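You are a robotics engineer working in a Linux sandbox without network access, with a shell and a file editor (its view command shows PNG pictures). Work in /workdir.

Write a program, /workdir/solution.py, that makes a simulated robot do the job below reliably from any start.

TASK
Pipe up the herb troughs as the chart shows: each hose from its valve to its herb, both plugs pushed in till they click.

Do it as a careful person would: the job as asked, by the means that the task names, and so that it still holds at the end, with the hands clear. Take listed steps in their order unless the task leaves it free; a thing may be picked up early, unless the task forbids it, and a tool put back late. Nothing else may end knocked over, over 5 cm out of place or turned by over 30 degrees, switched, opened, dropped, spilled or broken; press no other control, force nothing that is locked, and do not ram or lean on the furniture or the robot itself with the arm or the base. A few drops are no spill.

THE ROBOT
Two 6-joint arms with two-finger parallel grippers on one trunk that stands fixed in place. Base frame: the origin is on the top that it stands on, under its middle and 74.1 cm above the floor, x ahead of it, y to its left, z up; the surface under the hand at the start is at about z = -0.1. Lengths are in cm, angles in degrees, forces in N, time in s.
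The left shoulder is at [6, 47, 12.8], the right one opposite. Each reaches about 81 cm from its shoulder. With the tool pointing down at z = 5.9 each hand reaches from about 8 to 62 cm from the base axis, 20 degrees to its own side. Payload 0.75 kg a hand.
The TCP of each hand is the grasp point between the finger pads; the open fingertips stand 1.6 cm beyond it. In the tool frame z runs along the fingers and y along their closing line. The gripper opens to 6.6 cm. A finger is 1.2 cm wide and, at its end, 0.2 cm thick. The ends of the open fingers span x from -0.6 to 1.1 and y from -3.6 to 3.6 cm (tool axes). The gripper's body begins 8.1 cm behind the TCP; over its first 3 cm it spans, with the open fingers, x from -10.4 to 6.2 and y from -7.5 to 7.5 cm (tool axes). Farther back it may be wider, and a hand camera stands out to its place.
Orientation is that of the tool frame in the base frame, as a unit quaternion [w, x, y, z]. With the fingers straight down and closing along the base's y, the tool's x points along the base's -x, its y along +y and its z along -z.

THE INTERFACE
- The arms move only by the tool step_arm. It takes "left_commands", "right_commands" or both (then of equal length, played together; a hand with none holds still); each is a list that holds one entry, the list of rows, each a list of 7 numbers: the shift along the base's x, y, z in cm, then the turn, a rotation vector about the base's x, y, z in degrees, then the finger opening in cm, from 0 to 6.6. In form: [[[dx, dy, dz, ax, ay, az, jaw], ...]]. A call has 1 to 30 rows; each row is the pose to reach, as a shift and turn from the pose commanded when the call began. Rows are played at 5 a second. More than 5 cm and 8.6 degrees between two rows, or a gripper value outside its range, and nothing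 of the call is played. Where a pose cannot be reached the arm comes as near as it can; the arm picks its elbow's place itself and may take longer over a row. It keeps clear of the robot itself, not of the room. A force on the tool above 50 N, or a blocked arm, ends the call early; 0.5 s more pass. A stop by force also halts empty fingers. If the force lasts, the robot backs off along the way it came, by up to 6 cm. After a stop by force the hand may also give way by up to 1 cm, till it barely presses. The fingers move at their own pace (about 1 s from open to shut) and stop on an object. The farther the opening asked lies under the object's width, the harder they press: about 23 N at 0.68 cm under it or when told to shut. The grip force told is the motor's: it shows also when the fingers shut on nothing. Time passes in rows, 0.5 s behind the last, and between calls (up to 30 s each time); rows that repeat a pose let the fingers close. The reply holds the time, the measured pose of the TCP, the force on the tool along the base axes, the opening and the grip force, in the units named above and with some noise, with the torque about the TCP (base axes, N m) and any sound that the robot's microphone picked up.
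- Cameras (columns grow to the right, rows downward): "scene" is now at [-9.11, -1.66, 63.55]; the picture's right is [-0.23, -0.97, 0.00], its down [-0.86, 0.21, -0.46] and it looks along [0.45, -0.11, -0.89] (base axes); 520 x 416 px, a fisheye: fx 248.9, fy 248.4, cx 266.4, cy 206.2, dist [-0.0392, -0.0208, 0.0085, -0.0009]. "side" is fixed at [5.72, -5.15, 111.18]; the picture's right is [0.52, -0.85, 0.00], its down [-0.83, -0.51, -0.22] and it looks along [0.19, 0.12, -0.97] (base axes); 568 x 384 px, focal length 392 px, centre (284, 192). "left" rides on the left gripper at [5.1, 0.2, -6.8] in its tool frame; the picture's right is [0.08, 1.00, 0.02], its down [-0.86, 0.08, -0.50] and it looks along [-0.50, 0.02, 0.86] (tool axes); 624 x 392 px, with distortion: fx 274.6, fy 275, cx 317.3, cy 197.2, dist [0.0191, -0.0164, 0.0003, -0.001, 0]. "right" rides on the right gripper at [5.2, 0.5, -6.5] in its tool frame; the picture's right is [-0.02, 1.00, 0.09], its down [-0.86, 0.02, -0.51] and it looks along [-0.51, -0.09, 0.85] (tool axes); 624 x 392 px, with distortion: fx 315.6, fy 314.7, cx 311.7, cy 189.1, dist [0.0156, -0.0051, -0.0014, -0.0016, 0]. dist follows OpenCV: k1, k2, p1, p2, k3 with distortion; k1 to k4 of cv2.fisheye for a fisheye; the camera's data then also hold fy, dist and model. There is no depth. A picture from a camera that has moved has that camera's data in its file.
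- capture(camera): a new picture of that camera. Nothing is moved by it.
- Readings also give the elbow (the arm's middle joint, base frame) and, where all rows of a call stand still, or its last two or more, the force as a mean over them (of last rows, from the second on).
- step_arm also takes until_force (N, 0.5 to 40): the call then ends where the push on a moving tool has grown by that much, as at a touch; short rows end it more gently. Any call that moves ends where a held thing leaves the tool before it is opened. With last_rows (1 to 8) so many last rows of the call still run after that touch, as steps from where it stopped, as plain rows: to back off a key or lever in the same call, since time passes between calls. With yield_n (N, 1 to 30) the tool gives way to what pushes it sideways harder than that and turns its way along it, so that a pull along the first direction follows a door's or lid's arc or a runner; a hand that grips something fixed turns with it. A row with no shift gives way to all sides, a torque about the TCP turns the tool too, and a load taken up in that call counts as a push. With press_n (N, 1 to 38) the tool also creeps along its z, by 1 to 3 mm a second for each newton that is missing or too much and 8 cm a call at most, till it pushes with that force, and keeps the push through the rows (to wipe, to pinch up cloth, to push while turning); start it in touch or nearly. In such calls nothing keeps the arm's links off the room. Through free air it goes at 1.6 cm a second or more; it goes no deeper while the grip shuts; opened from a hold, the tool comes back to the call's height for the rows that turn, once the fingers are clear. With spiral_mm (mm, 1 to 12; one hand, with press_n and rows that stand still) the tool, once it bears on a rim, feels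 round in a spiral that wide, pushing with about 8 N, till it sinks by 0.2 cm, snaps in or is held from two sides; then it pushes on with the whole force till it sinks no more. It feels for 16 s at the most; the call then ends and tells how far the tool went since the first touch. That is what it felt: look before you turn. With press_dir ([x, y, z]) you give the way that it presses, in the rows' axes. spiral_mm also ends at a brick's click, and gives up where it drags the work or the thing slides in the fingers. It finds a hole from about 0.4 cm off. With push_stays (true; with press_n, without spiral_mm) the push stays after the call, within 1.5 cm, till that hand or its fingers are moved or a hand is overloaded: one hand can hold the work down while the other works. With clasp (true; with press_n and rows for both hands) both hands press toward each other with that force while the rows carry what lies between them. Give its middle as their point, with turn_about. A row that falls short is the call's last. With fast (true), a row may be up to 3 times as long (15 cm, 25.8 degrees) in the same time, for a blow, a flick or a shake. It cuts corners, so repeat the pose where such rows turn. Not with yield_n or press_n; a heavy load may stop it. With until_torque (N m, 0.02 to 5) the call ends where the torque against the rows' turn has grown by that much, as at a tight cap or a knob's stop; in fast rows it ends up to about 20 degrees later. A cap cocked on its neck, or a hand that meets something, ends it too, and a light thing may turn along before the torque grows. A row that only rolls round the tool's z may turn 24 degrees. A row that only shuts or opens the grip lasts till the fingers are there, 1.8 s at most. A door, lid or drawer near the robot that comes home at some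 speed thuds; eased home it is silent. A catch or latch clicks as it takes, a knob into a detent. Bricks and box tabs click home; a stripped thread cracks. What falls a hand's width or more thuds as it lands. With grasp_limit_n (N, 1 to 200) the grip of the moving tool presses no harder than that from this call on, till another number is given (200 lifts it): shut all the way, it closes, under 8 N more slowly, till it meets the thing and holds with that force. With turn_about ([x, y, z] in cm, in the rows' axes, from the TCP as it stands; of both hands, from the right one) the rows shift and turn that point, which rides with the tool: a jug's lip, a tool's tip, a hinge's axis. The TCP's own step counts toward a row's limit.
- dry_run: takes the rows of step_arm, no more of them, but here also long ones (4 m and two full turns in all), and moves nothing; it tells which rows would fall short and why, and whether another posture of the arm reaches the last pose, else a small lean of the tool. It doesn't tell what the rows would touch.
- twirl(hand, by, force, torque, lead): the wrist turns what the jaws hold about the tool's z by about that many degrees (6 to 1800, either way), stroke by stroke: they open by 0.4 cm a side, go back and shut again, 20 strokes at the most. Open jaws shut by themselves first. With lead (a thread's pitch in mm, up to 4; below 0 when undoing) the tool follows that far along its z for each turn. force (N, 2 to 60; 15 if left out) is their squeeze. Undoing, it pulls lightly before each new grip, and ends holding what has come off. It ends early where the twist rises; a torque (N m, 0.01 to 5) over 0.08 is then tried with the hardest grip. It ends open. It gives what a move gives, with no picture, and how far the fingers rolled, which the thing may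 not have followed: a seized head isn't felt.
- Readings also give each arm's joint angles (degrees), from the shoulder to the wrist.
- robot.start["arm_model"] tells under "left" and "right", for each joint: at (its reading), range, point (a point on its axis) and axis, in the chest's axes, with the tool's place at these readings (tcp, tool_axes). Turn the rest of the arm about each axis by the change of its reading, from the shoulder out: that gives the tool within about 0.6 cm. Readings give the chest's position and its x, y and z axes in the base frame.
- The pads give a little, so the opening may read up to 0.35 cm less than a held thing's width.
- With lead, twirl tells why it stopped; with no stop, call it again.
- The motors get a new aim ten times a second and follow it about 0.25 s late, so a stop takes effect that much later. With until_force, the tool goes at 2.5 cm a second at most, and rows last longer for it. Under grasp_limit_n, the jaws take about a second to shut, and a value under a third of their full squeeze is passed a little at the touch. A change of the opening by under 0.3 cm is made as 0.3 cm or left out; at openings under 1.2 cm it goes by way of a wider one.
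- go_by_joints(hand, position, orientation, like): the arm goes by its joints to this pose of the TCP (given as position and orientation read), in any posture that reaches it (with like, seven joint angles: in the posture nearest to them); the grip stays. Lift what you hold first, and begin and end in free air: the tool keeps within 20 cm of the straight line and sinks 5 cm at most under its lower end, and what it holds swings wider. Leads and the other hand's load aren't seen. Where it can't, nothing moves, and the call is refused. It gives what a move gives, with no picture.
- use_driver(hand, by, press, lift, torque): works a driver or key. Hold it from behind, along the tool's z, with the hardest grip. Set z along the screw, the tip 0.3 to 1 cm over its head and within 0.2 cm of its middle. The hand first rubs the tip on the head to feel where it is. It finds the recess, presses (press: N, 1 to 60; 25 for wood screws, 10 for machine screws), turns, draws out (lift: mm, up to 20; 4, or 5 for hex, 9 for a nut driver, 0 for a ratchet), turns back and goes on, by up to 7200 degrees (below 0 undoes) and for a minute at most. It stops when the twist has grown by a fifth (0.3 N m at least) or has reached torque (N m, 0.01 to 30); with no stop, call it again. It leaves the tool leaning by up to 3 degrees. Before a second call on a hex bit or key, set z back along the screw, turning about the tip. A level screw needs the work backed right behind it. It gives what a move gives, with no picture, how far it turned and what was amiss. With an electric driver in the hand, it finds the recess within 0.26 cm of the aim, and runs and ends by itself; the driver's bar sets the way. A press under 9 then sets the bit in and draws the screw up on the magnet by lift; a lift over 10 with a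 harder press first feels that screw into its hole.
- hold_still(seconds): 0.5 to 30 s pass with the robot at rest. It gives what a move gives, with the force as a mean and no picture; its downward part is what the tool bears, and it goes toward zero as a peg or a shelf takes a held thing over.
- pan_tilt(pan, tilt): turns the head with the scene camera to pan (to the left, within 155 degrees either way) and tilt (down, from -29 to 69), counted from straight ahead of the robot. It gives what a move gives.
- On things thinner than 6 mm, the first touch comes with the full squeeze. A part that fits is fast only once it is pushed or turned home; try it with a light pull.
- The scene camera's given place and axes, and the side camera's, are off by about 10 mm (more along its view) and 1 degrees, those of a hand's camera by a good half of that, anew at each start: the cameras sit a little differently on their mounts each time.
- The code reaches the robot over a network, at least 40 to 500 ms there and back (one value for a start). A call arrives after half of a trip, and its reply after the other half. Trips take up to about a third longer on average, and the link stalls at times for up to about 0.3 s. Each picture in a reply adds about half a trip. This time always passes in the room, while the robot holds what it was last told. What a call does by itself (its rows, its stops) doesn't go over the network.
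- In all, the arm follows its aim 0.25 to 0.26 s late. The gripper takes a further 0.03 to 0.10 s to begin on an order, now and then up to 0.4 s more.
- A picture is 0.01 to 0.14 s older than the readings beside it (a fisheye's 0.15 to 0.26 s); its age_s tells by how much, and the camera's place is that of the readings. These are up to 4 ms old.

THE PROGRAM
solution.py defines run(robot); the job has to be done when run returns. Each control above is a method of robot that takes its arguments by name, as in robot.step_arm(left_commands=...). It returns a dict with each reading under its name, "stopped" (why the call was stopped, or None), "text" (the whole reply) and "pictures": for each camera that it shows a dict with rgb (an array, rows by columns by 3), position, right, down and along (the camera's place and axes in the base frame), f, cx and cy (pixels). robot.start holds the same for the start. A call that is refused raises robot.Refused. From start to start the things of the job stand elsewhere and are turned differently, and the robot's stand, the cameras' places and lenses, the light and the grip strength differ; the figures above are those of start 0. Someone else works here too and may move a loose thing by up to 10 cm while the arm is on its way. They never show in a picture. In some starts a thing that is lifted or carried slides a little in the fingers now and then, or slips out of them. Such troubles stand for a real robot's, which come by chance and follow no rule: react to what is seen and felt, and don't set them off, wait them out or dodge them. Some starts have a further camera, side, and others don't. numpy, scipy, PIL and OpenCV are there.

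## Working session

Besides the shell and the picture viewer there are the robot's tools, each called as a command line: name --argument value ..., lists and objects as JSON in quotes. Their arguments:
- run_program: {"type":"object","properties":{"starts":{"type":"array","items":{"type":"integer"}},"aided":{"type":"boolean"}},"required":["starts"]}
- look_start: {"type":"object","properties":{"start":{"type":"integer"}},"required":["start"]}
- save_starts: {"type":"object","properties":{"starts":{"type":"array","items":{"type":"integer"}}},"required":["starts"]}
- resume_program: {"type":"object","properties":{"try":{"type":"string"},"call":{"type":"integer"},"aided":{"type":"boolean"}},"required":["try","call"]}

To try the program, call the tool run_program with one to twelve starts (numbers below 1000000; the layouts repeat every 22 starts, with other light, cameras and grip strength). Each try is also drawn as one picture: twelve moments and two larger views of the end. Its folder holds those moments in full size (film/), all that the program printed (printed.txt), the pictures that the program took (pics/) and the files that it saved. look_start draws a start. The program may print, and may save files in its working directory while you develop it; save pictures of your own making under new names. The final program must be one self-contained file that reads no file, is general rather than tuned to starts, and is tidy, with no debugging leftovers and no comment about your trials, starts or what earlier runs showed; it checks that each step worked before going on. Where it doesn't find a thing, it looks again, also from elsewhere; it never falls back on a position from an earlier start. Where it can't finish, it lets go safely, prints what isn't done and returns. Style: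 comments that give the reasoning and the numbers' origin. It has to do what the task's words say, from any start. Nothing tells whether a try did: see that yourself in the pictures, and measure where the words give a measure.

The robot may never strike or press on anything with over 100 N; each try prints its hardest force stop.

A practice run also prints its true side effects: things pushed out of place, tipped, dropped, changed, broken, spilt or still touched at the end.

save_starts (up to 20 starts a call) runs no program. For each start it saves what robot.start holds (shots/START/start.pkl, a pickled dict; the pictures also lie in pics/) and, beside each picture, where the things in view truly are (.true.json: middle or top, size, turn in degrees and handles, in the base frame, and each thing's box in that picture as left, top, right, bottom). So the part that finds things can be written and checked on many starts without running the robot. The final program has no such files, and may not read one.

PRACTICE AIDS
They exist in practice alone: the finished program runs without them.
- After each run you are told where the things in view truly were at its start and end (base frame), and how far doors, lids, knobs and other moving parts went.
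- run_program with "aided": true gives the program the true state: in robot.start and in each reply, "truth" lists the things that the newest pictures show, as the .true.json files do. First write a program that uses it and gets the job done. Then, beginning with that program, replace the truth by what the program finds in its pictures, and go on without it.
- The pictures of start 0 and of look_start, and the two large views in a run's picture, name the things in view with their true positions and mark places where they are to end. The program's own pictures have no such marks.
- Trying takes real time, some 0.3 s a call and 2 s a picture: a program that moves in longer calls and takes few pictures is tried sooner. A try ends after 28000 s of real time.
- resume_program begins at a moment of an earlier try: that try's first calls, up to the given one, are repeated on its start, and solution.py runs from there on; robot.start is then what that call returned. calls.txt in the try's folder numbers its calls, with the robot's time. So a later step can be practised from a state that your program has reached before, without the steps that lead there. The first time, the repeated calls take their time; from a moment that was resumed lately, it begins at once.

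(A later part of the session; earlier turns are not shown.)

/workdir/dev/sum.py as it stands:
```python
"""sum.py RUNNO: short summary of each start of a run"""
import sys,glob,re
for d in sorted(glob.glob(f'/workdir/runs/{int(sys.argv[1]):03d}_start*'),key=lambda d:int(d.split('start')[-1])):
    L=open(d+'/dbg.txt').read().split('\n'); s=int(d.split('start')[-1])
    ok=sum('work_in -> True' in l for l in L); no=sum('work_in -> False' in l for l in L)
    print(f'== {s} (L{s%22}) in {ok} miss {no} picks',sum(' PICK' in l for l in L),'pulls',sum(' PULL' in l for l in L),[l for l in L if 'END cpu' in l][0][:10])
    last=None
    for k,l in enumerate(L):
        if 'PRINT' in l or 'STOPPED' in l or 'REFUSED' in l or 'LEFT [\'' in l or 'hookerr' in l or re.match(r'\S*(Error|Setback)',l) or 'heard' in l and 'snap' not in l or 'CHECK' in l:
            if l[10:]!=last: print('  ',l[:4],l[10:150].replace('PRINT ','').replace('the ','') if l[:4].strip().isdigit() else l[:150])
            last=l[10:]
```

run_program --starts '[37,36,38,42,23,39,62,44,50,55,48,112]' --aided true

```text
start 37: the program ran to its end; ended at 1442 s after 755 calls; force stops 0; side effects: none; picture: runs/037_start37/film.png
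truly, at the start (base frame, cm): drip hose with red plugs middle [12.7, 23.4, 0.3]; red hose plug middle [20.6, 34.5, 0.5], turned -56.0 degrees; red hose plug middle [25.2, 23.5, 0.6], turned -63.0 degrees; drip hose with blue plugs middle [23.2, 23.7, 0.2]; blue hose plug middle [34.3, 30.1, 0.5], turned -84.0 degrees; blue hose plug middle [35.4, 19.8, 0.5], turned -84.0 degrees; drip hose with yellow plugs middle [23.8, 11.6, 0.2]; yellow hose plug middle [36.7, 12.1, 0.5], turned -113.0 degrees; yellow hose plug middle [33.4, 4.7, 0.5], turned -97.0 degrees; drip hose with white plugs middle [21.5, -14.2, 0.2]; white hose plug middle [31.0, -5.2, 0.5], turned -69.0 degrees; white hose plug middle [33.6, -14.2, 0.5], turned -64.0 degrees; drip hose with orange plugs middle [26.8, -36.7, 0.2]; orange hose plug middle [33.7, -29.1, 0.5], turned -68.0 degrees; orange hose plug middle [37.4, -29.6, 0.5], turned -39.0 degrees; long herb trough middle [47.8, -20.2, 6.2], turned -59.0 degrees
truly, at the end (base frame, cm): drip hose with red plugs middle [34.3, 13.0, 2.3]; red hose plug middle [47.4, 22.1, 4.2], turned -41.0 degrees; red hose plug middle [40.3, 12.2, 4.2], turned -53.0 degrees; drip hose with blue plugs middle [34.2, 12.1, 2.3]; blue hose plug middle [41.2, 27.6, 4.3], turned -41.0 degrees; blue hose plug middle [44.6, 6.3, 4.3], turned -55.0 degrees; drip hose with yellow plugs middle [31.7, -6.0, 2.0]; yellow hose plug middle [42.5, 9.3, 4.2], turned -53.0 degrees; yellow hose plug middle [38.9, -16.8, 4.2], turned -61.0 degrees; drip hose with white plugs middle [36.0, -12.2, 2.0]; white hose plug middle [46.9, 3.3, 4.2], turned -53.0 degrees; white hose plug middle [42.8, -23.2, 4.3], turned -61.0 degrees; drip hose with orange plugs middle [39.8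, -16.9, 2.0]; orange hose plug middle [49.2, 0.3, 4.2], turned -52.0 degrees; orange hose plug middle [46.6, -29.6, 4.3], turned -61.0 degrees; short herb trough middle [48.2, 29.2, 6.0], turned -41.0 degrees

start 36: the program ran to its end; ended at 1723 s after 820 calls; force stops 0; side effects: none; picture: runs/037_start36/film.png
truly, at the start (base frame, cm): drip hose with red plugs middle [18.5, 21.7, 0.2]; red hose plug middle [29.6, 26.9, 0.6], turned -91.0 degrees; red hose plug middle [30.8, 15.8, 0.6], turned -95.0 degrees; drip hose with blue plugs middle [19.2, 4.7, 0.3]; blue hose plug middle [29.4, 11.9, 0.6], turned -77.0 degrees; blue hose plug middle [31.6, 4.1, 0.6], turned -69.0 degrees; drip hose with yellow plugs middle [23.2, -0.3, 0.2]; yellow hose plug middle [34.4, 5.9, 0.6], turned -85.0 degrees; yellow hose plug middle [35.3, -4.5, 0.6], turned -85.0 degrees; drip hose with white plugs middle [24.8, -19.5, 0.2]; white hose plug middle [35.8, -11.5, 0.6], turned -73.0 degrees; white hose plug middle [36.1, -20.4, 0.6], turned -65.0 degrees; drip hose with orange plugs middle [18.6, -24.8, 0.3]; orange hose plug middle [26.3, -15.1, 0.6], turned -70.0 degrees; orange hose plug middle [32.4, -25.1, 0.6], turned -70.0 degrees; valve block middle [48.5, -2.1, 4.5], turned -102.0 degrees
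truly, at the end (base frame, cm): drip hose with red plugs middle [34.7, 13.8, 2.2]; red hose plug middle [47.6, 19.6, 4.4], turned -73.0 degrees; red hose plug middle [44.2, 6.4, 4.3], turned -101.0 degrees; drip hose with blue plugs middle [34.5, 13.2, 2.0]; blue hose plug middle [45.1, 27.7, 4.3], turned -71.0 degrees; blue hose plug middle [42.8, -1.0, 4.3], turned -103.0 degrees; drip hose with yellow plugs middle [33.7, -10.1, 2.1]; yellow hose plug middle [43.4, 2.6, 4.4], turned -99.0 degrees; yellow hose plug middle [43.1, -23.4, 4.4], turned -82.0 degrees; drip hose with white plugs middle [33.8, -17.9, 2.2]; white hose plug middle [42.0, -4.8, 4.4], turned -99.0 degrees; white hose plug middle [44.4, -30.8, 4.4], turned -82.0 degrees; drip hose with orange plugs middle [35.0, -23.9, 2.7]; orange hose plug middle [41.2, -8.5, 4.4], turned -101.0 degrees; orange hose plug middle [45.8, -38.3, 4.4], turned -82.0 degrees; long herb trough middle [50.3, -29.8, 6.4], turned -80.0 degrees

start 38: the program ran to its end; ended at 1607 s after 820 calls; force stops 0; side effects: none; picture: runs/037_start38/film.png
truly, at the start (base frame, cm): drip hose with red plugs middle [13.6, 22.2, 0.0]; red hose plug middle [23.6, 31.0, 0.3], turned -85.0 degrees; red hose plug middle [26.3, 16.2, 0.4], turned -76.0 degrees; drip hose with blue plugs middle [23.5, 20.6, -0.1]; blue hose plug middle [37.9, 22.4, 0.3], turned -104.0 degrees; blue hose plug middle [29.9, 8.8, 0.3], turned -122.0 degrees; drip hose with yellow plugs middle [21.7, -7.1, -0.1]; yellow hose plug middle [34.2, -4.2, 0.3], turned -101.0 degrees; yellow hose plug middle [32.3, -14.4, 0.3], turned -101.0 degrees; drip hose with white plugs middle [22.8, -21.7, 0.5]; white hose plug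 middle [28.7, -9.0, 0.4], turned -50.0 degrees; white hose plug middle [36.8, -22.8, 0.3], turned -67.0 degrees; drip hose with orange plugs middle [19.3, -27.9, 0.0]; orange hose plug middle [29.8, -29.9, 0.3], turned -116.0 degrees; orange hose plug middle [30.7, -31.9, 0.3], turned -92.0 degrees; valve block middle [47.5, -3.0, 4.3], turned -88.0 degrees
truly, at the end (base frame, cm): drip hose with red plugs middle [31.4, 13.0, 2.0]; red hose plug middle [43.8, 20.1, 4.1], turned -88.0 degrees; red hose plug middle [41.4, 4.4, 4.1], turned -88.0 degrees; drip hose with blue plugs middle [34.1, 12.7, 2.5]; blue hose plug middle [43.4, 28.5, 4.1], turned -85.0 degrees; blue hose plug middle [41.6, -3.1, 4.1], turned -90.0 degrees; drip hose with yellow plugs middle [29.7, -10.8, 1.7]; yellow hose plug middle [41.5, 0.6, 4.1], turned -88.0 degrees; yellow hose plug middle [38.7, -22.0, 4.1], turned -89.0 degrees; drip hose with white plugs middle [29.9, -17.9, 1.8]; white hose plug middle [41.8, -7.0, 4.1], turned -87.0 degrees; white hose plug middle [38.9, -29.5, 4.1], turned -91.0 degrees; drip hose with orange plugs middle [30.7, -23.4, 1.9]; orange hose plug middle [41.9, -10.8, 4.1], turned -86.0 degrees; orange hose plug middle [39.0, -37.1, 4.1], turned -91.0 degrees; long herb trough middle [44.9, -29.5, 6.1], turned -89.0 degrees

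start 42: the program ran to its end; ended at 1267 s after 711 calls; force stops 0; side effects: none; picture: runs/037_start42/film.png
truly, at the start (base frame, cm): drip hose with red plugs middle [20.5, 19.0, -0.4]; red hose plug middle [29.2, 29.4, 0.0], turned -63.0 degrees; red hose plug middle [33.2, 18.9, 0.0], turned -65.0 degrees; drip hose with blue plugs middle [18.1, -4.9, -0.2]; blue hose plug middle [25.4, 5.4, 0.0], turned -64.0 degrees; blue hose plug middle [31.9, -4.8, 0.0], turned -65.0 degrees; drip hose with yellow plugs middle [23.6, -3.8, -0.4]; yellow hose plug middle [37.0, -0.6, 0.0], turned -92.0 degrees; yellow hose plug middle [33.4, -10.1, 0.0], turned -83.0 degrees; drip hose with white plugs middle [21.2, -25.1, -0.4]; white hose plug middle [28.0, -15.7, 0.0], turned -55.0 degrees; white hose plug middle [33.9, -21.4, 0.0], turned -55.0 degrees; drip hose with orange plugs middle [26.9, -36.4, -0.4]; orange hose plug middle [37.6, -35.3, 0.0], turned -112.0 degrees; orange hose plug middle [39.3, -39.5, 0.0], turned -86.0 degrees; valve block middle [47.4, 1.0, 4.2], turned -82.0 degrees
truly, at the end (base frame, cm): drip hose with red plugs middle [31.8, 16.1, 1.7]; red hose plug middle [45.6, 21.8, 4.0], turned -95.0 degrees; red hose plug middle [40.2, 8.0, 4.0], turned -83.0 degrees; drip hose with blue plugs middle [35.5, 15.9, 2.5]; blue hose plug middle [46.6, 30.6, 4.0], turned -94.0 degrees; blue hose plug middle [41.3, 0.2, 4.0], turned -84.0 degrees; drip hose with yellow plugs middle [31.8, -11.8, 1.3]; yellow hose plug middle [40.7, 4.0, 4.0], turned -80.0 degrees; yellow hose plug middle [40.3, -25.7, 4.0], turned -78.0 degrees; drip hose with white plugs middle [33.0, -19.6, 2.4]; white hose plug middle [41.9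, -3.9, 4.0], turned -80.0 degrees; white hose plug middle [42.0, -33.5, 4.0], turned -76.0 degrees; drip hose with orange plugs middle [35.2, -25.4, 2.9]; orange hose plug middle [42.4, -7.8, 4.0], turned -80.0 degrees; orange hose plug middle [43.9, -41.1, 4.0], turned -79.0 degrees; long herb trough middle [48.1, -32.0, 6.1], turned -77.0 degrees

start 23: the program ran to its end; ended at 1624 s after 939 calls; force stops 0; side effects: none; picture: runs/037_start23/film.png
truly, at the start (base frame, cm): drip hose with red plugs middle [28.0, 37.4, 0.0]; red hose plug middle [35.2, 47.6, 0.4], turned -60.0 degrees; red hose plug middle [38.7, 41.8, 0.4], turned -35.0 degrees; drip hose with blue plugs middle [17.1, 3.8, 0.2]; blue hose plug middle [21.4, 16.2, 0.4], turned -51.0 degrees; blue hose plug middle [30.7, 3.9, 0.6], turned -86.0 degrees; drip hose with yellow plugs middle [29.7, 3.2, 0.2]; yellow hose plug middle [40.8, 9.7, 0.4], turned -83.0 degrees; yellow hose plug middle [42.0, -0.6, 0.4], turned -84.0 degrees; drip hose with white plugs middle [27.6, 0.0, 0.4]; white hose plug middle [40.1, 4.8, 0.4], turned -102.0 degrees; white hose plug middle [38.5, -5.5, 0.4], turned -99.0 degrees; drip hose with orange plugs middle [28.1, -32.3, 0.0]; orange hose plug middle [36.5, -20.8, 0.4], turned -66.0 degrees; orange hose plug middle [41.8, -40.2, 0.4], turned -103.0 degrees; short herb trough middle [45.3, 28.5, 5.9], turned -86.0 degrees
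truly, at the end (base frame, cm): drip hose with red plugs middle [39.8, 15.7, 3.1]; red hose plug middle [39.8, 23.9, 4.2], turned -85.0 degrees; red hose plug middle [51.1, 15.4, 4.2], turned 94.0 degrees; drip hose with blue plugs middle [36.9, 17.2, 1.7]; blue hose plug middle [39.2, 32.3, 4.1], turned -84.0 degrees; blue hose plug middle [51.4, 8.0, 4.1], turned -89.0 degrees; drip hose with yellow plugs middle [39.2, -0.6, 1.8]; yellow hose plug middle [51.2, 11.7, 4.1], turned -87.0 degrees; yellow hose plug middle [45.1, -14.3, 4.1], turned -74.0 degrees; drip hose with white plugs middle [40.0, -9.2, 2.4]; white hose plug middle [51.7, 4.1, 4.1], turned -85.0 degrees; white hose plug middle [47.4, -21.4, 4.1], turned -74.0 degrees; drip hose with orange plugs middle [41.7, -14.7, 3.1]; orange hose plug middle [51.8, 0.3, 4.1], turned -85.0 degrees; orange hose plug middle [49.8, -28.6, 4.1], turned -74.0 degrees; short herb trough middle [45.4, 28.5, 5.9], turned -86.0 degrees

start 39: the program ran to its end; ended at 2222 s after 1250 calls; force stops 1, the hardest at 50 N; side effects: drip red hose a is still touched; picture: runs/037_start39/film.png
truly, at the start (base frame, cm): drip hose with red plugs middle [28.3, 36.8, 0.2]; red hose plug middle [39.4, 34.3, 0.5], turned -131.0 degrees; red hose plug middle [37.7, 28.3, 0.5], turned -112.0 degrees; drip hose with blue plugs middle [30.4, 14.7, 0.2]; blue hose plug middle [37.2, 26.1, 0.5], turned -58.0 degrees; blue hose plug middle [44.6, 12.9, 0.5], turned -77.0 degrees; drip hose with yellow plugs middle [26.6, -2.3, 0.2]; yellow hose plug middle [34.9, 7.6, 0.5], turned -64.0 degrees; yellow hose plug middle [39.4, -1.8, 0.5], turned -64.0 degrees; drip hose with white plugs middle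 [20.5, -4.3, 0.3]; white hose plug middle [32.9, -1.2, 0.6], turned -98.0 degrees; white hose plug middle [30.9, -12.6, 0.5], turned -108.0 degrees; drip hose with orange plugs middle [18.2, -15.5, 0.2]; orange hose plug middle [29.6, -15.2, 0.5], turned -119.0 degrees; orange hose plug middle [28.9, -23.4, 0.5], turned -104.0 degrees; long herb trough middle [44.3, -24.7, 6.3], turned -88.0 degrees
truly, at the end (base frame, cm): drip hose with red plugs middle [39.3, 8.0, 1.3]; red hose plug middle [48.7, 15.8, 4.4], turned -77.0 degrees; red hose plug middle [51.9, 7.6, 0.5], turned -67.0 degrees; drip hose with blue plugs middle [39.0, 12.7, 2.0]; blue hose plug middle [47.7, 24.3, 4.3], turned -80.0 degrees; blue hose plug middle [33.4, -3.2, 0.7], turned -166.0 degrees; drip hose with yellow plugs middle [42.5, -5.0, 1.8]; yellow hose plug middle [61.3, 1.0, 4.3], turned -104.0 degrees; yellow hose plug middle [38.3, -17.3, 4.3], turned -90.0 degrees; drip hose with white plugs middle [27.6, -16.1, 1.1]; white hose plug middle [38.5, -24.8, 4.3], turned -89.0 degrees; drip hose with orange plugs middle [31.2, -18.4, 2.0]; orange hose plug middle [43.0, -9.7, 0.5], turned -134.0 degrees; orange hose plug middle [38.7, -32.3, 4.3], turned -90.0 degrees; short herb trough middle [54.3, 21.3, 6.1], turned -80.0 degrees; valve block middle [65.9, -4.1, 4.5], turned -106.0 degrees

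start 62: the program ran to its end; ended at 1780 s after 854 calls; force stops 0; side effects: none; picture: runs/037_start62/film.png
truly, at the start (base frame, cm): drip hose with red plugs middle [26.1, 20.9, 0.2]; red hose plug middle [34.4, 32.1, 0.4], turned -61.0 degrees; red hose plug middle [39.7, 16.3, 0.4], turned -92.0 degrees; drip hose with blue plugs middle [18.6, 13.3, 0.0]; blue hose plug middle [28.1, 22.3, 0.4], turned -72.0 degrees; blue hose plug middle [30.1, 14.0, 0.4], turned -46.0 degrees; drip hose with yellow plugs middle [24.1, -6.4, 0.0]; yellow hose plug middle [31.1, 4.7, 0.4], turned -60.0 degrees; yellow hose plug middle [38.6, -8.8, 0.4], turned -81.0 degrees; drip hose with white plugs middle [21.8, -19.0, 0.0]; white hose plug middle [31.2, -11.1, 0.4], turned -76.0 degrees; white hose plug middle [34.3, -18.5, 0.4], turned -64.0 degrees; drip hose with orange plugs middle [29.0, -28.4, 0.2]; orange hose plug middle [40.7, -24.1, 0.4], turned -98.0 degrees; orange hose plug middle [40.5, -36.2, 0.4], turned -105.0 degrees; valve block middle [48.8, 2.7, 4.4], turned -86.0 degrees
truly, at the end (base frame, cm): drip hose with red plugs middle [31.8, 12.0, 2.5]; red hose plug middle [42.1, 24.0, 4.3], turned -67.0 degrees; red hose plug middle [41.5, 9.7, 4.2], turned -85.0 degrees; drip hose with blue plugs middle [31.5, 15.5, 2.9]; blue hose plug middle [38.9, 32.1, 4.3], turned -67.0 degrees; blue hose plug middle [42.4, 2.1, 4.3], turned -84.0 degrees; drip hose with yellow plugs middle [34.1, -6.2, 2.4]; yellow hose plug middle [42.1, 5.8, 4.2], turned -82.0 degrees; yellow hose plug middle [47.0, -16.3, 4.3], turned -95.0 degrees; drip hose with white plugs middle [34.3, -14.8, 2.1]; white hose plug middle [42.9, -1.8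, 4.3], turned -81.0 degrees; white hose plug middle [46.4, -24.0, 4.3], turned -95.0 degrees; drip hose with orange plugs middle [34.7, -17.9, 2.7]; orange hose plug middle [43.3, -5.6, 4.2], turned -85.0 degrees; orange hose plug middle [45.7, -31.6, 4.3], turned -97.0 degrees; short herb trough middle [46.2, 30.3, 6.1], turned -69.0 degrees

start 44: the program ran to its end; ended at 1841 s after 1073 calls; force stops 0; side effects: none; picture: runs/037_start44/film.png
truly, at the start (base frame, cm): drip hose with red plugs middle [32.1, 39.9, 0.2]; red hose plug middle [41.0, 48.3, 0.6], turned -72.0 degrees; red hose plug middle [44.2, 41.6, 0.6], turned -50.0 degrees; drip hose with blue plugs middle [13.0, 17.9, 0.2]; blue hose plug middle [25.2, 15.7, 0.6], turned -122.0 degrees; blue hose plug middle [19.6, 6.4, 0.6], turned -144.0 degrees; drip hose with yellow plugs middle [24.1, -12.9, 0.2]; yellow hose plug middle [34.0, -5.9, 0.6], turned -75.0 degrees; yellow hose plug middle [36.7, -13.3, 0.6], turned -77.0 degrees; drip hose with white plugs middle [18.4, -4.1, 0.2]; white hose plug middle [31.1, -4.0, 0.7], turned -101.0 degrees; white hose plug middle [28.4, -6.4, 0.6], turned -75.0 degrees; drip hose with orange plugs middle [18.1, -26.6, 0.2]; orange hose plug middle [32.4, -25.2, 0.6], turned -123.0 degrees; orange hose plug middle [23.3, -39.8, 0.6], turned -120.0 degrees; short herb trough middle [42.9, 21.0, 6.1], turned -151.0 degrees
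truly, at the end (base frame, cm): drip hose with red plugs middle [30.8, 18.9, 2.1]; red hose plug middle [36.3, 24.0, 4.4], turned -149.0 degrees; drip hose with blue plugs middle [35.3, 17.5, 2.0]; blue hose plug middle [43.6, 28.2, 4.4], turned -149.0 degrees; blue hose plug middle [41.7, 0.4, 4.4], turned -110.0 degrees; drip hose with yellow plugs middle [33.8, -11.8, 3.7]; yellow hose plug middle [42.9, 3.9, 4.4], turned 71.0 degrees; yellow hose plug middle [38.2, -24.6, 4.3], turned -63.0 degrees; drip hose with white plugs middle [32.8, -17.7, 2.6]; white hose plug middle [40.6, -3.3, 4.3], turned -106.0 degrees; white hose plug middle [41.8, -31.1, 4.4], turned -63.0 degrees; drip hose with orange plugs middle [35.1, -23.1, 4.2]; orange hose plug middle [39.3, -6.9, 4.4], turned -106.0 degrees; orange hose plug middle [45.4, -37.7, 4.4], turned -64.0 degrees; long herb trough middle [47.0, -28.3, 6.4], turned -61.0 degrees; short herb trough middle [42.9, 21.0, 6.1], turned -151.0 degrees

start 50: the program ran to its end; ended at 2195 s after 926 calls; force stops 0; side effects: none; picture: runs/037_start50/film.png
truly, at the start (base frame, cm): drip hose with red plugs middle [31.6, 31.1, -0.4]; red hose plug middle [44.1, 38.8, 0.0], turned -78.0 degrees; red hose plug middle [42.1, 23.8, 0.0], turned -81.0 degrees; drip hose with blue plugs middle [22.1, 9.9, -0.2]; blue hose plug middle [33.7, 16.1, 0.0], turned -74.0 degrees; blue hose plug middle [32.2, 5.9, 0.2], turned -106.0 degrees; drip hose with yellow plugs middle [31.4, 4.9, -0.3]; yellow hose plug middle [44.1, 6.9, 0.0], turned -105.0 degrees; yellow hose plug middle [41.5, -3.1, 0.0], turned -105.0 degrees; drip hose with white plugs middle [27.1, -20.1, -0.4]; white hose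 plug middle [31.9, -7.8, 0.0], turned -33.0 degrees; white hose plug middle [40.0, -17.3, 0.0], turned -65.0 degrees; drip hose with orange plugs middle [24.7, -41.1, -0.4]; orange hose plug middle [23.5, -29.4, 0.0], turned -3.0 degrees; orange hose plug middle [30.8, -29.9, 0.0], turned -3.0 degrees; short herb trough middle [55.4, 23.8, 5.7], turned -115.0 degrees
truly, at the end (base frame, cm): drip hose with red plugs middle [36.8, 18.1, 1.5]; red hose plug middle [48.0, 22.6, 3.9], turned -115.0 degrees; red hose plug middle [47.2, 8.1, 3.9], turned -95.0 degrees; drip hose with blue plugs middle [41.3, 16.8, 3.2]; blue hose plug middle [51.8, 30.4, 3.9], turned -115.0 degrees; blue hose plug middle [46.6, 0.4, 3.9], turned -97.0 degrees; drip hose with yellow plugs middle [43.1, -8.5, 1.5]; yellow hose plug middle [46.9, 4.1, 3.9], turned -93.0 degrees; yellow hose plug middle [55.2, -23.4, 3.9], turned -154.0 degrees; drip hose with white plugs middle [37.8, -12.8, 1.6]; white hose plug middle [46.2, -3.6, 3.9], turned -93.0 degrees; white hose plug middle [48.1, -26.6, 3.9], turned -155.0 degrees; drip hose with orange plugs middle [34.3, -14.2, 1.6]; orange hose plug middle [45.9, -7.4, 3.9], turned -95.0 degrees; orange hose plug middle [41.1, -29.7, 3.9], turned -155.0 degrees; long herb trough middle [50.7, -32.2, 6.0], turned -156.0 degrees

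start 55: the program ran to its end; ended at 2191 s after 1130 calls; force stops 0; side effects: none; picture: runs/037_start55/film.png
truly, at the start (base frame, cm): drip hose with red plugs middle [26.6, 37.6, -0.3]; red hose plug middle [40.4, 40.7, -0.1], turned -96.0 degrees; red hose plug middle [35.4, 32.1, 0.0], turned -90.0 degrees; drip hose with blue plugs middle [27.9, 25.9, -0.3]; blue hose plug middle [40.2, 23.5, -0.1], turned -127.0 degrees; blue hose plug middle [34.9, 14.5, -0.1], turned -126.0 degrees; drip hose with yellow plugs middle [25.3, -6.2, -0.5]; yellow hose plug middle [37.2, -1.2, -0.1], turned -91.0 degrees; yellow hose plug middle [37.0, -11.6, -0.1], turned -91.0 degrees; drip hose with white plugs middle [21.4, -2.9, -0.3]; white hose plug middle [33.6, 2.7, -0.1], turned -89.0 degrees; white hose plug middle [32.8, -8.1, -0.1], turned -86.0 degrees; drip hose with orange plugs middle [18.1, -22.8, -0.5]; orange hose plug middle [32.2, -19.8, -0.1], turned -96.0 degrees; orange hose plug middle [26.9, -31.3, -0.1], turned -104.0 degrees; valve block middle [49.7, 2.1, 4.0], turned -114.0 degrees
truly, at the end (base frame, cm): drip hose with red plugs middle [36.5, 3.9, 1.7]; red hose plug middle [43.7, 14.8, 3.8], turned -48.0 degrees; red hose plug middle [39.8, 10.7, 0.0], turned -2.0 degrees; drip hose with blue plugs middle [33.0, 12.6, 2.9]; blue hose plug middle [37.9, 21.4, 3.8], turned -48.0 degrees; blue hose plug middle [44.1, 4.5, 3.8], turned -113.0 degrees; drip hose with yellow plugs middle [39.4, -8.2, 3.9]; yellow hose plug middle [45.7, 8.0, 3.9], turned -112.0 degrees; yellow hose plug middle [45.1, -22.9, 3.9], turned -40.0 degrees; drip hose with white plugs middle [41.2, -14.6, 3.2]; white hose plug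 middle [42.6, 0.8, 3.8], turned -112.0 degrees; white hose plug middle [51.3, -27.7, 3.8], turned -39.0 degrees; drip hose with orange plugs middle [43.9, -19.8, 3.5]; orange hose plug middle [41.0, -2.8, 3.8], turned -110.0 degrees; orange hose plug middle [57.4, -32.5, 3.9], turned -42.0 degrees; short herb trough middle [45.4, 22.1, 5.7], turned -48.0 degrees

start 48: the program ran to its end; ended at 1346 s after 710 calls; force stops 0; side effects: none; picture: runs/037_start48/film.png
truly, at the start (base frame, cm): drip hose with red plugs middle [19.2, 29.5, -0.3]; red hose plug middle [27.4, 41.2, 0.1], turned -63.0 degrees; red hose plug middle [32.6, 25.9, 0.1], turned -71.0 degrees; drip hose with blue plugs middle [20.5, 10.1, -0.1]; blue hose plug middle [32.6, 10.5, 0.1], turned -115.0 degrees; blue hose plug middle [31.0, 3.5, 0.1], turned -96.0 degrees; drip hose with yellow plugs middle [24.9, 0.8, -0.3]; yellow hose plug middle [36.5, 6.4, 0.1], turned -88.0 degrees; yellow hose plug middle [36.9, -4.0, 0.1], turned -88.0 degrees; drip hose with white plugs middle [23.6, -23.1, -0.3]; white hose plug middle [26.8, -11.1, 0.1], turned -50.0 degrees; white hose plug middle [38.0, -20.1, 0.1], turned -60.0 degrees; drip hose with orange plugs middle [27.8, -35.1, -0.3]; orange hose plug middle [40.2, -30.2, 0.1], turned -95.0 degrees; orange hose plug middle [38.9, -38.7, 0.1], turned -78.0 degrees; short herb trough middle [48.3, 25.0, 5.7], turned -63.0 degrees
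truly, at the end (base frame, cm): drip hose with red plugs middle [33.2, 10.2, 1.8]; red hose plug middle [45.0, 18.4, 4.0], turned -63.0 degrees; red hose plug middle [43.9, 5.0, 3.9], turned -85.0 degrees; drip hose with blue plugs middle [33.5, 9.7, 1.7]; blue hose plug middle [41.0, 26.0, 3.9], turned -61.0 degrees; blue hose plug middle [44.5, -2.5, 4.0], turned -87.0 degrees; drip hose with yellow plugs middle [35.6, -10.0, 1.8]; yellow hose plug middle [44.1, 1.1, 3.9], turned -84.0 degrees; yellow hose plug middle [48.4, -20.9, 4.0], turned -106.0 degrees; drip hose with white plugs middle [35.3, -18.1, 1.5]; white hose plug middle [44.8, -6.5, 3.9], turned -83.0 degrees; white hose plug middle [46.4, -28.2, 4.0], turned -106.0 degrees; drip hose with orange plugs middle [34.4, -22.7, 1.8]; orange hose plug middle [45.1, -10.2, 3.9], turned -84.0 degrees; orange hose plug middle [44.3, -35.6, 3.9], turned -106.0 degrees; long herb trough middle [52.2, -29.8, 6.0], turned -105.0 degrees

start 112: the program ran to its end; ended at 1130 s after 664 calls; force stops 0; side effects: none; picture: runs/037_start112/film.png
truly, at the start (base frame, cm): drip hose with red plugs middle [15.0, 21.9, -0.2]; red hose plug middle [26.4, 28.2, 0.0], turned -84.0 degrees; red hose plug middle [27.0, 15.5, 0.1], turned -103.0 degrees; drip hose with blue plugs middle [26.5, 14.4, -0.3]; blue hose plug middle [36.8, 18.5, 0.0], turned -91.0 degrees; blue hose plug middle [39.1, 14.4, 0.0], turned -69.0 degrees; drip hose with yellow plugs middle [23.2, 3.3, -0.3]; yellow hose plug middle [35.9, 5.2, 0.0], turned -107.0 degrees; yellow hose plug middle [33.4, -4.7, 0.0], turned -105.0 degrees; drip hose with white plugs middle [27.8, -24.6, -0.2]; white hose plug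 middle [32.9, -11.9, 0.0], turned -48.0 degrees; white hose plug middle [42.9, -26.9, 0.0], turned -71.0 degrees; drip hose with orange plugs middle [25.5, -38.7, -0.3]; orange hose plug middle [32.2, -25.9, 0.0], turned -54.0 degrees; orange hose plug middle [39.4, -41.0, 0.0], turned -71.0 degrees; valve block middle [53.9, 0.4, 4.1], turned -90.0 degrees
truly, at the end (base frame, cm): drip hose with red plugs middle [36.5, 12.5, 1.7]; red hose plug middle [48.2, 18.5, 4.0], turned -82.0 degrees; red hose plug middle [47.8, 8.1, 3.9], turned -90.0 degrees; drip hose with blue plugs middle [37.7, 13.2, 1.6]; blue hose plug middle [47.1, 27.0, 3.9], turned -80.0 degrees; blue hose plug middle [47.9, 0.4, 3.9], turned -92.0 degrees; drip hose with yellow plugs middle [37.1, -7.3, 1.8]; yellow hose plug middle [47.9, 4.1, 3.9], turned -88.0 degrees; yellow hose plug middle [47.2, -20.2, 3.9], turned -102.0 degrees; drip hose with white plugs middle [37.8, -16.7, 6.0]; white hose plug middle [47.8, -3.5, 3.9], turned -90.0 degrees; white hose plug middle [45.7, -27.8, 4.0], turned -101.0 degrees; drip hose with orange plugs middle [36.4, -20.3, 1.5]; orange hose plug middle [47.9, -7.5, 3.9], turned -88.0 degrees; orange hose plug middle [44.2, -35.3, 3.9], turned -103.0 degrees; long herb trough middle [51.7, -29.0, 6.0], turned -101.0 degrees
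```

```bash
cd /workdir; python3 dev/sum.py 037 | cut -c1-260
```

```text
== 23 (L1) in 10 miss 1 picks 16 pulls 2  939  1624
    127  white plug at long trough: plug sits badly in fingers
    554  red plug at valve block: socket is not where it was
    939  All hoses are connected.
== 36 (L14) in 10 miss 0 picks 10 pulls 4  820  1722
    820  All hoses are connected.
== 37 (L15) in 10 miss 0 picks 11 pulls 3  755  1441
    250  yellow plug at valve block: plug sits badly in fingers
    755  All hoses are connected.
== 38 (L16) in 10 miss 0 picks 12 pulls 3  820  1606
    200  yellow plug at long trough: fingers do not get round plug
    328  yellow plug at long trough: plug is not to be seen in fingers
    330     heard thud
    820  All hoses are connected.
== 39 (L17) in 5 miss 14 picks 13 pulls 3 1251  2222
     70  orange plug at valve block: plug sits badly in fingers
    276  orange plug at valve block: plug does not go in
    608  white plug at valve block: plug does not go in
    854  blue plug at valve block: plug does not go in
   1034  red plug at valve block: socket is not where it was
   1041  STOPPED stopped in row 7 (left hand): force on tool passed its limit at 50 N (readings are from after stop); commanded 
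   Runt RuntimeError: call cap
== 42 (L20) in 10 miss 0 picks 10 pulls 2  711  1267
    711  All hoses are connected.
== 44 (L0) in 10 miss 9 picks 15 pulls 3 1073  1840
    597     heard thud
    677  red plug at valve block: plug does not go in
   1073  All hoses are connected.
== 48 (L4) in 10 miss 0 picks 11 pulls 1  710  1346
    293  white plug at long trough: socket cannot be reached with this grip
    710  All hoses are connected.
== 50 (L6) in 10 miss 2 picks 10 pulls 1  926  2195
    926  All hoses are connected.
== 55 (L11) in 9 miss 5 picks 16 pulls 8 1130  2191
    359  red plug at valve block: plug is not to be seen in fingers
    481  red plug at short trough: plug does not go in
    675  STOPPED stopped in row 4 (left hand): held thing left tool; commanded pose is now measured one
    676  red plug at valve block: left arm stopped in row 4 (left hand): held thing left tool; commanded pose is now t
    860  red plug at valve block: plug cannot be taken as it lies
   1045  yellow plug at valve block: socket cannot be reached with this grip
   1130  Not done: red plug at valve block
== 62 (L18) in 10 miss 2 picks 12 pulls 2  854  1779
    430  white plug at valve block: fingers do not get round plug
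    722  blue plug at valve block: plug has slid in fingers
    854  All hoses are connected.
== 112 (L2) in 10 miss 0 picks 10 pulls 1  664  1130
    664  All hoses are connected.
```

```bash
cd /workdir; wc -l parts/*.py; ls dev; ls runs | tail -30
```

```text
   102 parts/10_base.py
   255 parts/20_arm.py
   361 parts/30_view.py
   332 parts/40_things.py
   147 parts/50_plan.py
   797 parts/60_job.py
  1994 total
aid.py
an1.py
an_col.py
b.sh
ba.pkl
ba.py
base0.py
base1.py
blob.py
blob_39_283.py
build.sh
bx.py
cal_box.py
cal_finger.py
cal_fp.py
calib8.py
cam0.py
collect.py
collect2.py
crop.py
d.sh
data8.py
devlog.py
dry.pkl
dump.py
ed.py
ev.py
fake.py
fits.pkl
ins.py
kfit.py
lay.py
lay2.py
layouts.pkl
mont.py
multi.sh
mv.py
mv2.py
o_box.py
o_dry.py
o_dump.py
o_ins.py
o_noway.py
o_ord.py
o_plan.py
o_plugfit.py
o_pull.py
o_r2.py
o_reach.py
o_room.py
o_route.py
o_top.py
o_trace.py
o_tug.py
o_tug2.py
o_w.py
o_wrist.py
parts_023
parts_025
parts_032
parts_034
parts_037
pic.py
plugs.pkl
pp.py
replay.py
scenes.py
sight.pkl
slide.py
smoke.py
sol.py
sol025.py
state.py
stiff.py
sum.py
t_ctl.py
t_dry.py
t_hand.py
t_ins.py
t_ins2.py
t_ins3.py
t_job.py
t_k.py
t_x.py
t_x1.py
top22.pkl
top24.pkl
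top28.pkl
top33.pkl
top35.pkl
top39.pkl
tr.py
truths.py
ways.py
x.py
x.sh
xo.sh
034_start38
034_start40
034_start41
034_start42
034_start43
035_start112
035_start23
035_start36
035_start37
035_start38
035_start39
035_start42
035_start44
035_start48
035_start50
035_start55
035_start62
036_start36
037_start112
037_start23
037_start36
037_start37
037_start38
037_start39
037_start42
037_start44
037_start48
037_start50
037_start55
037_start62
```

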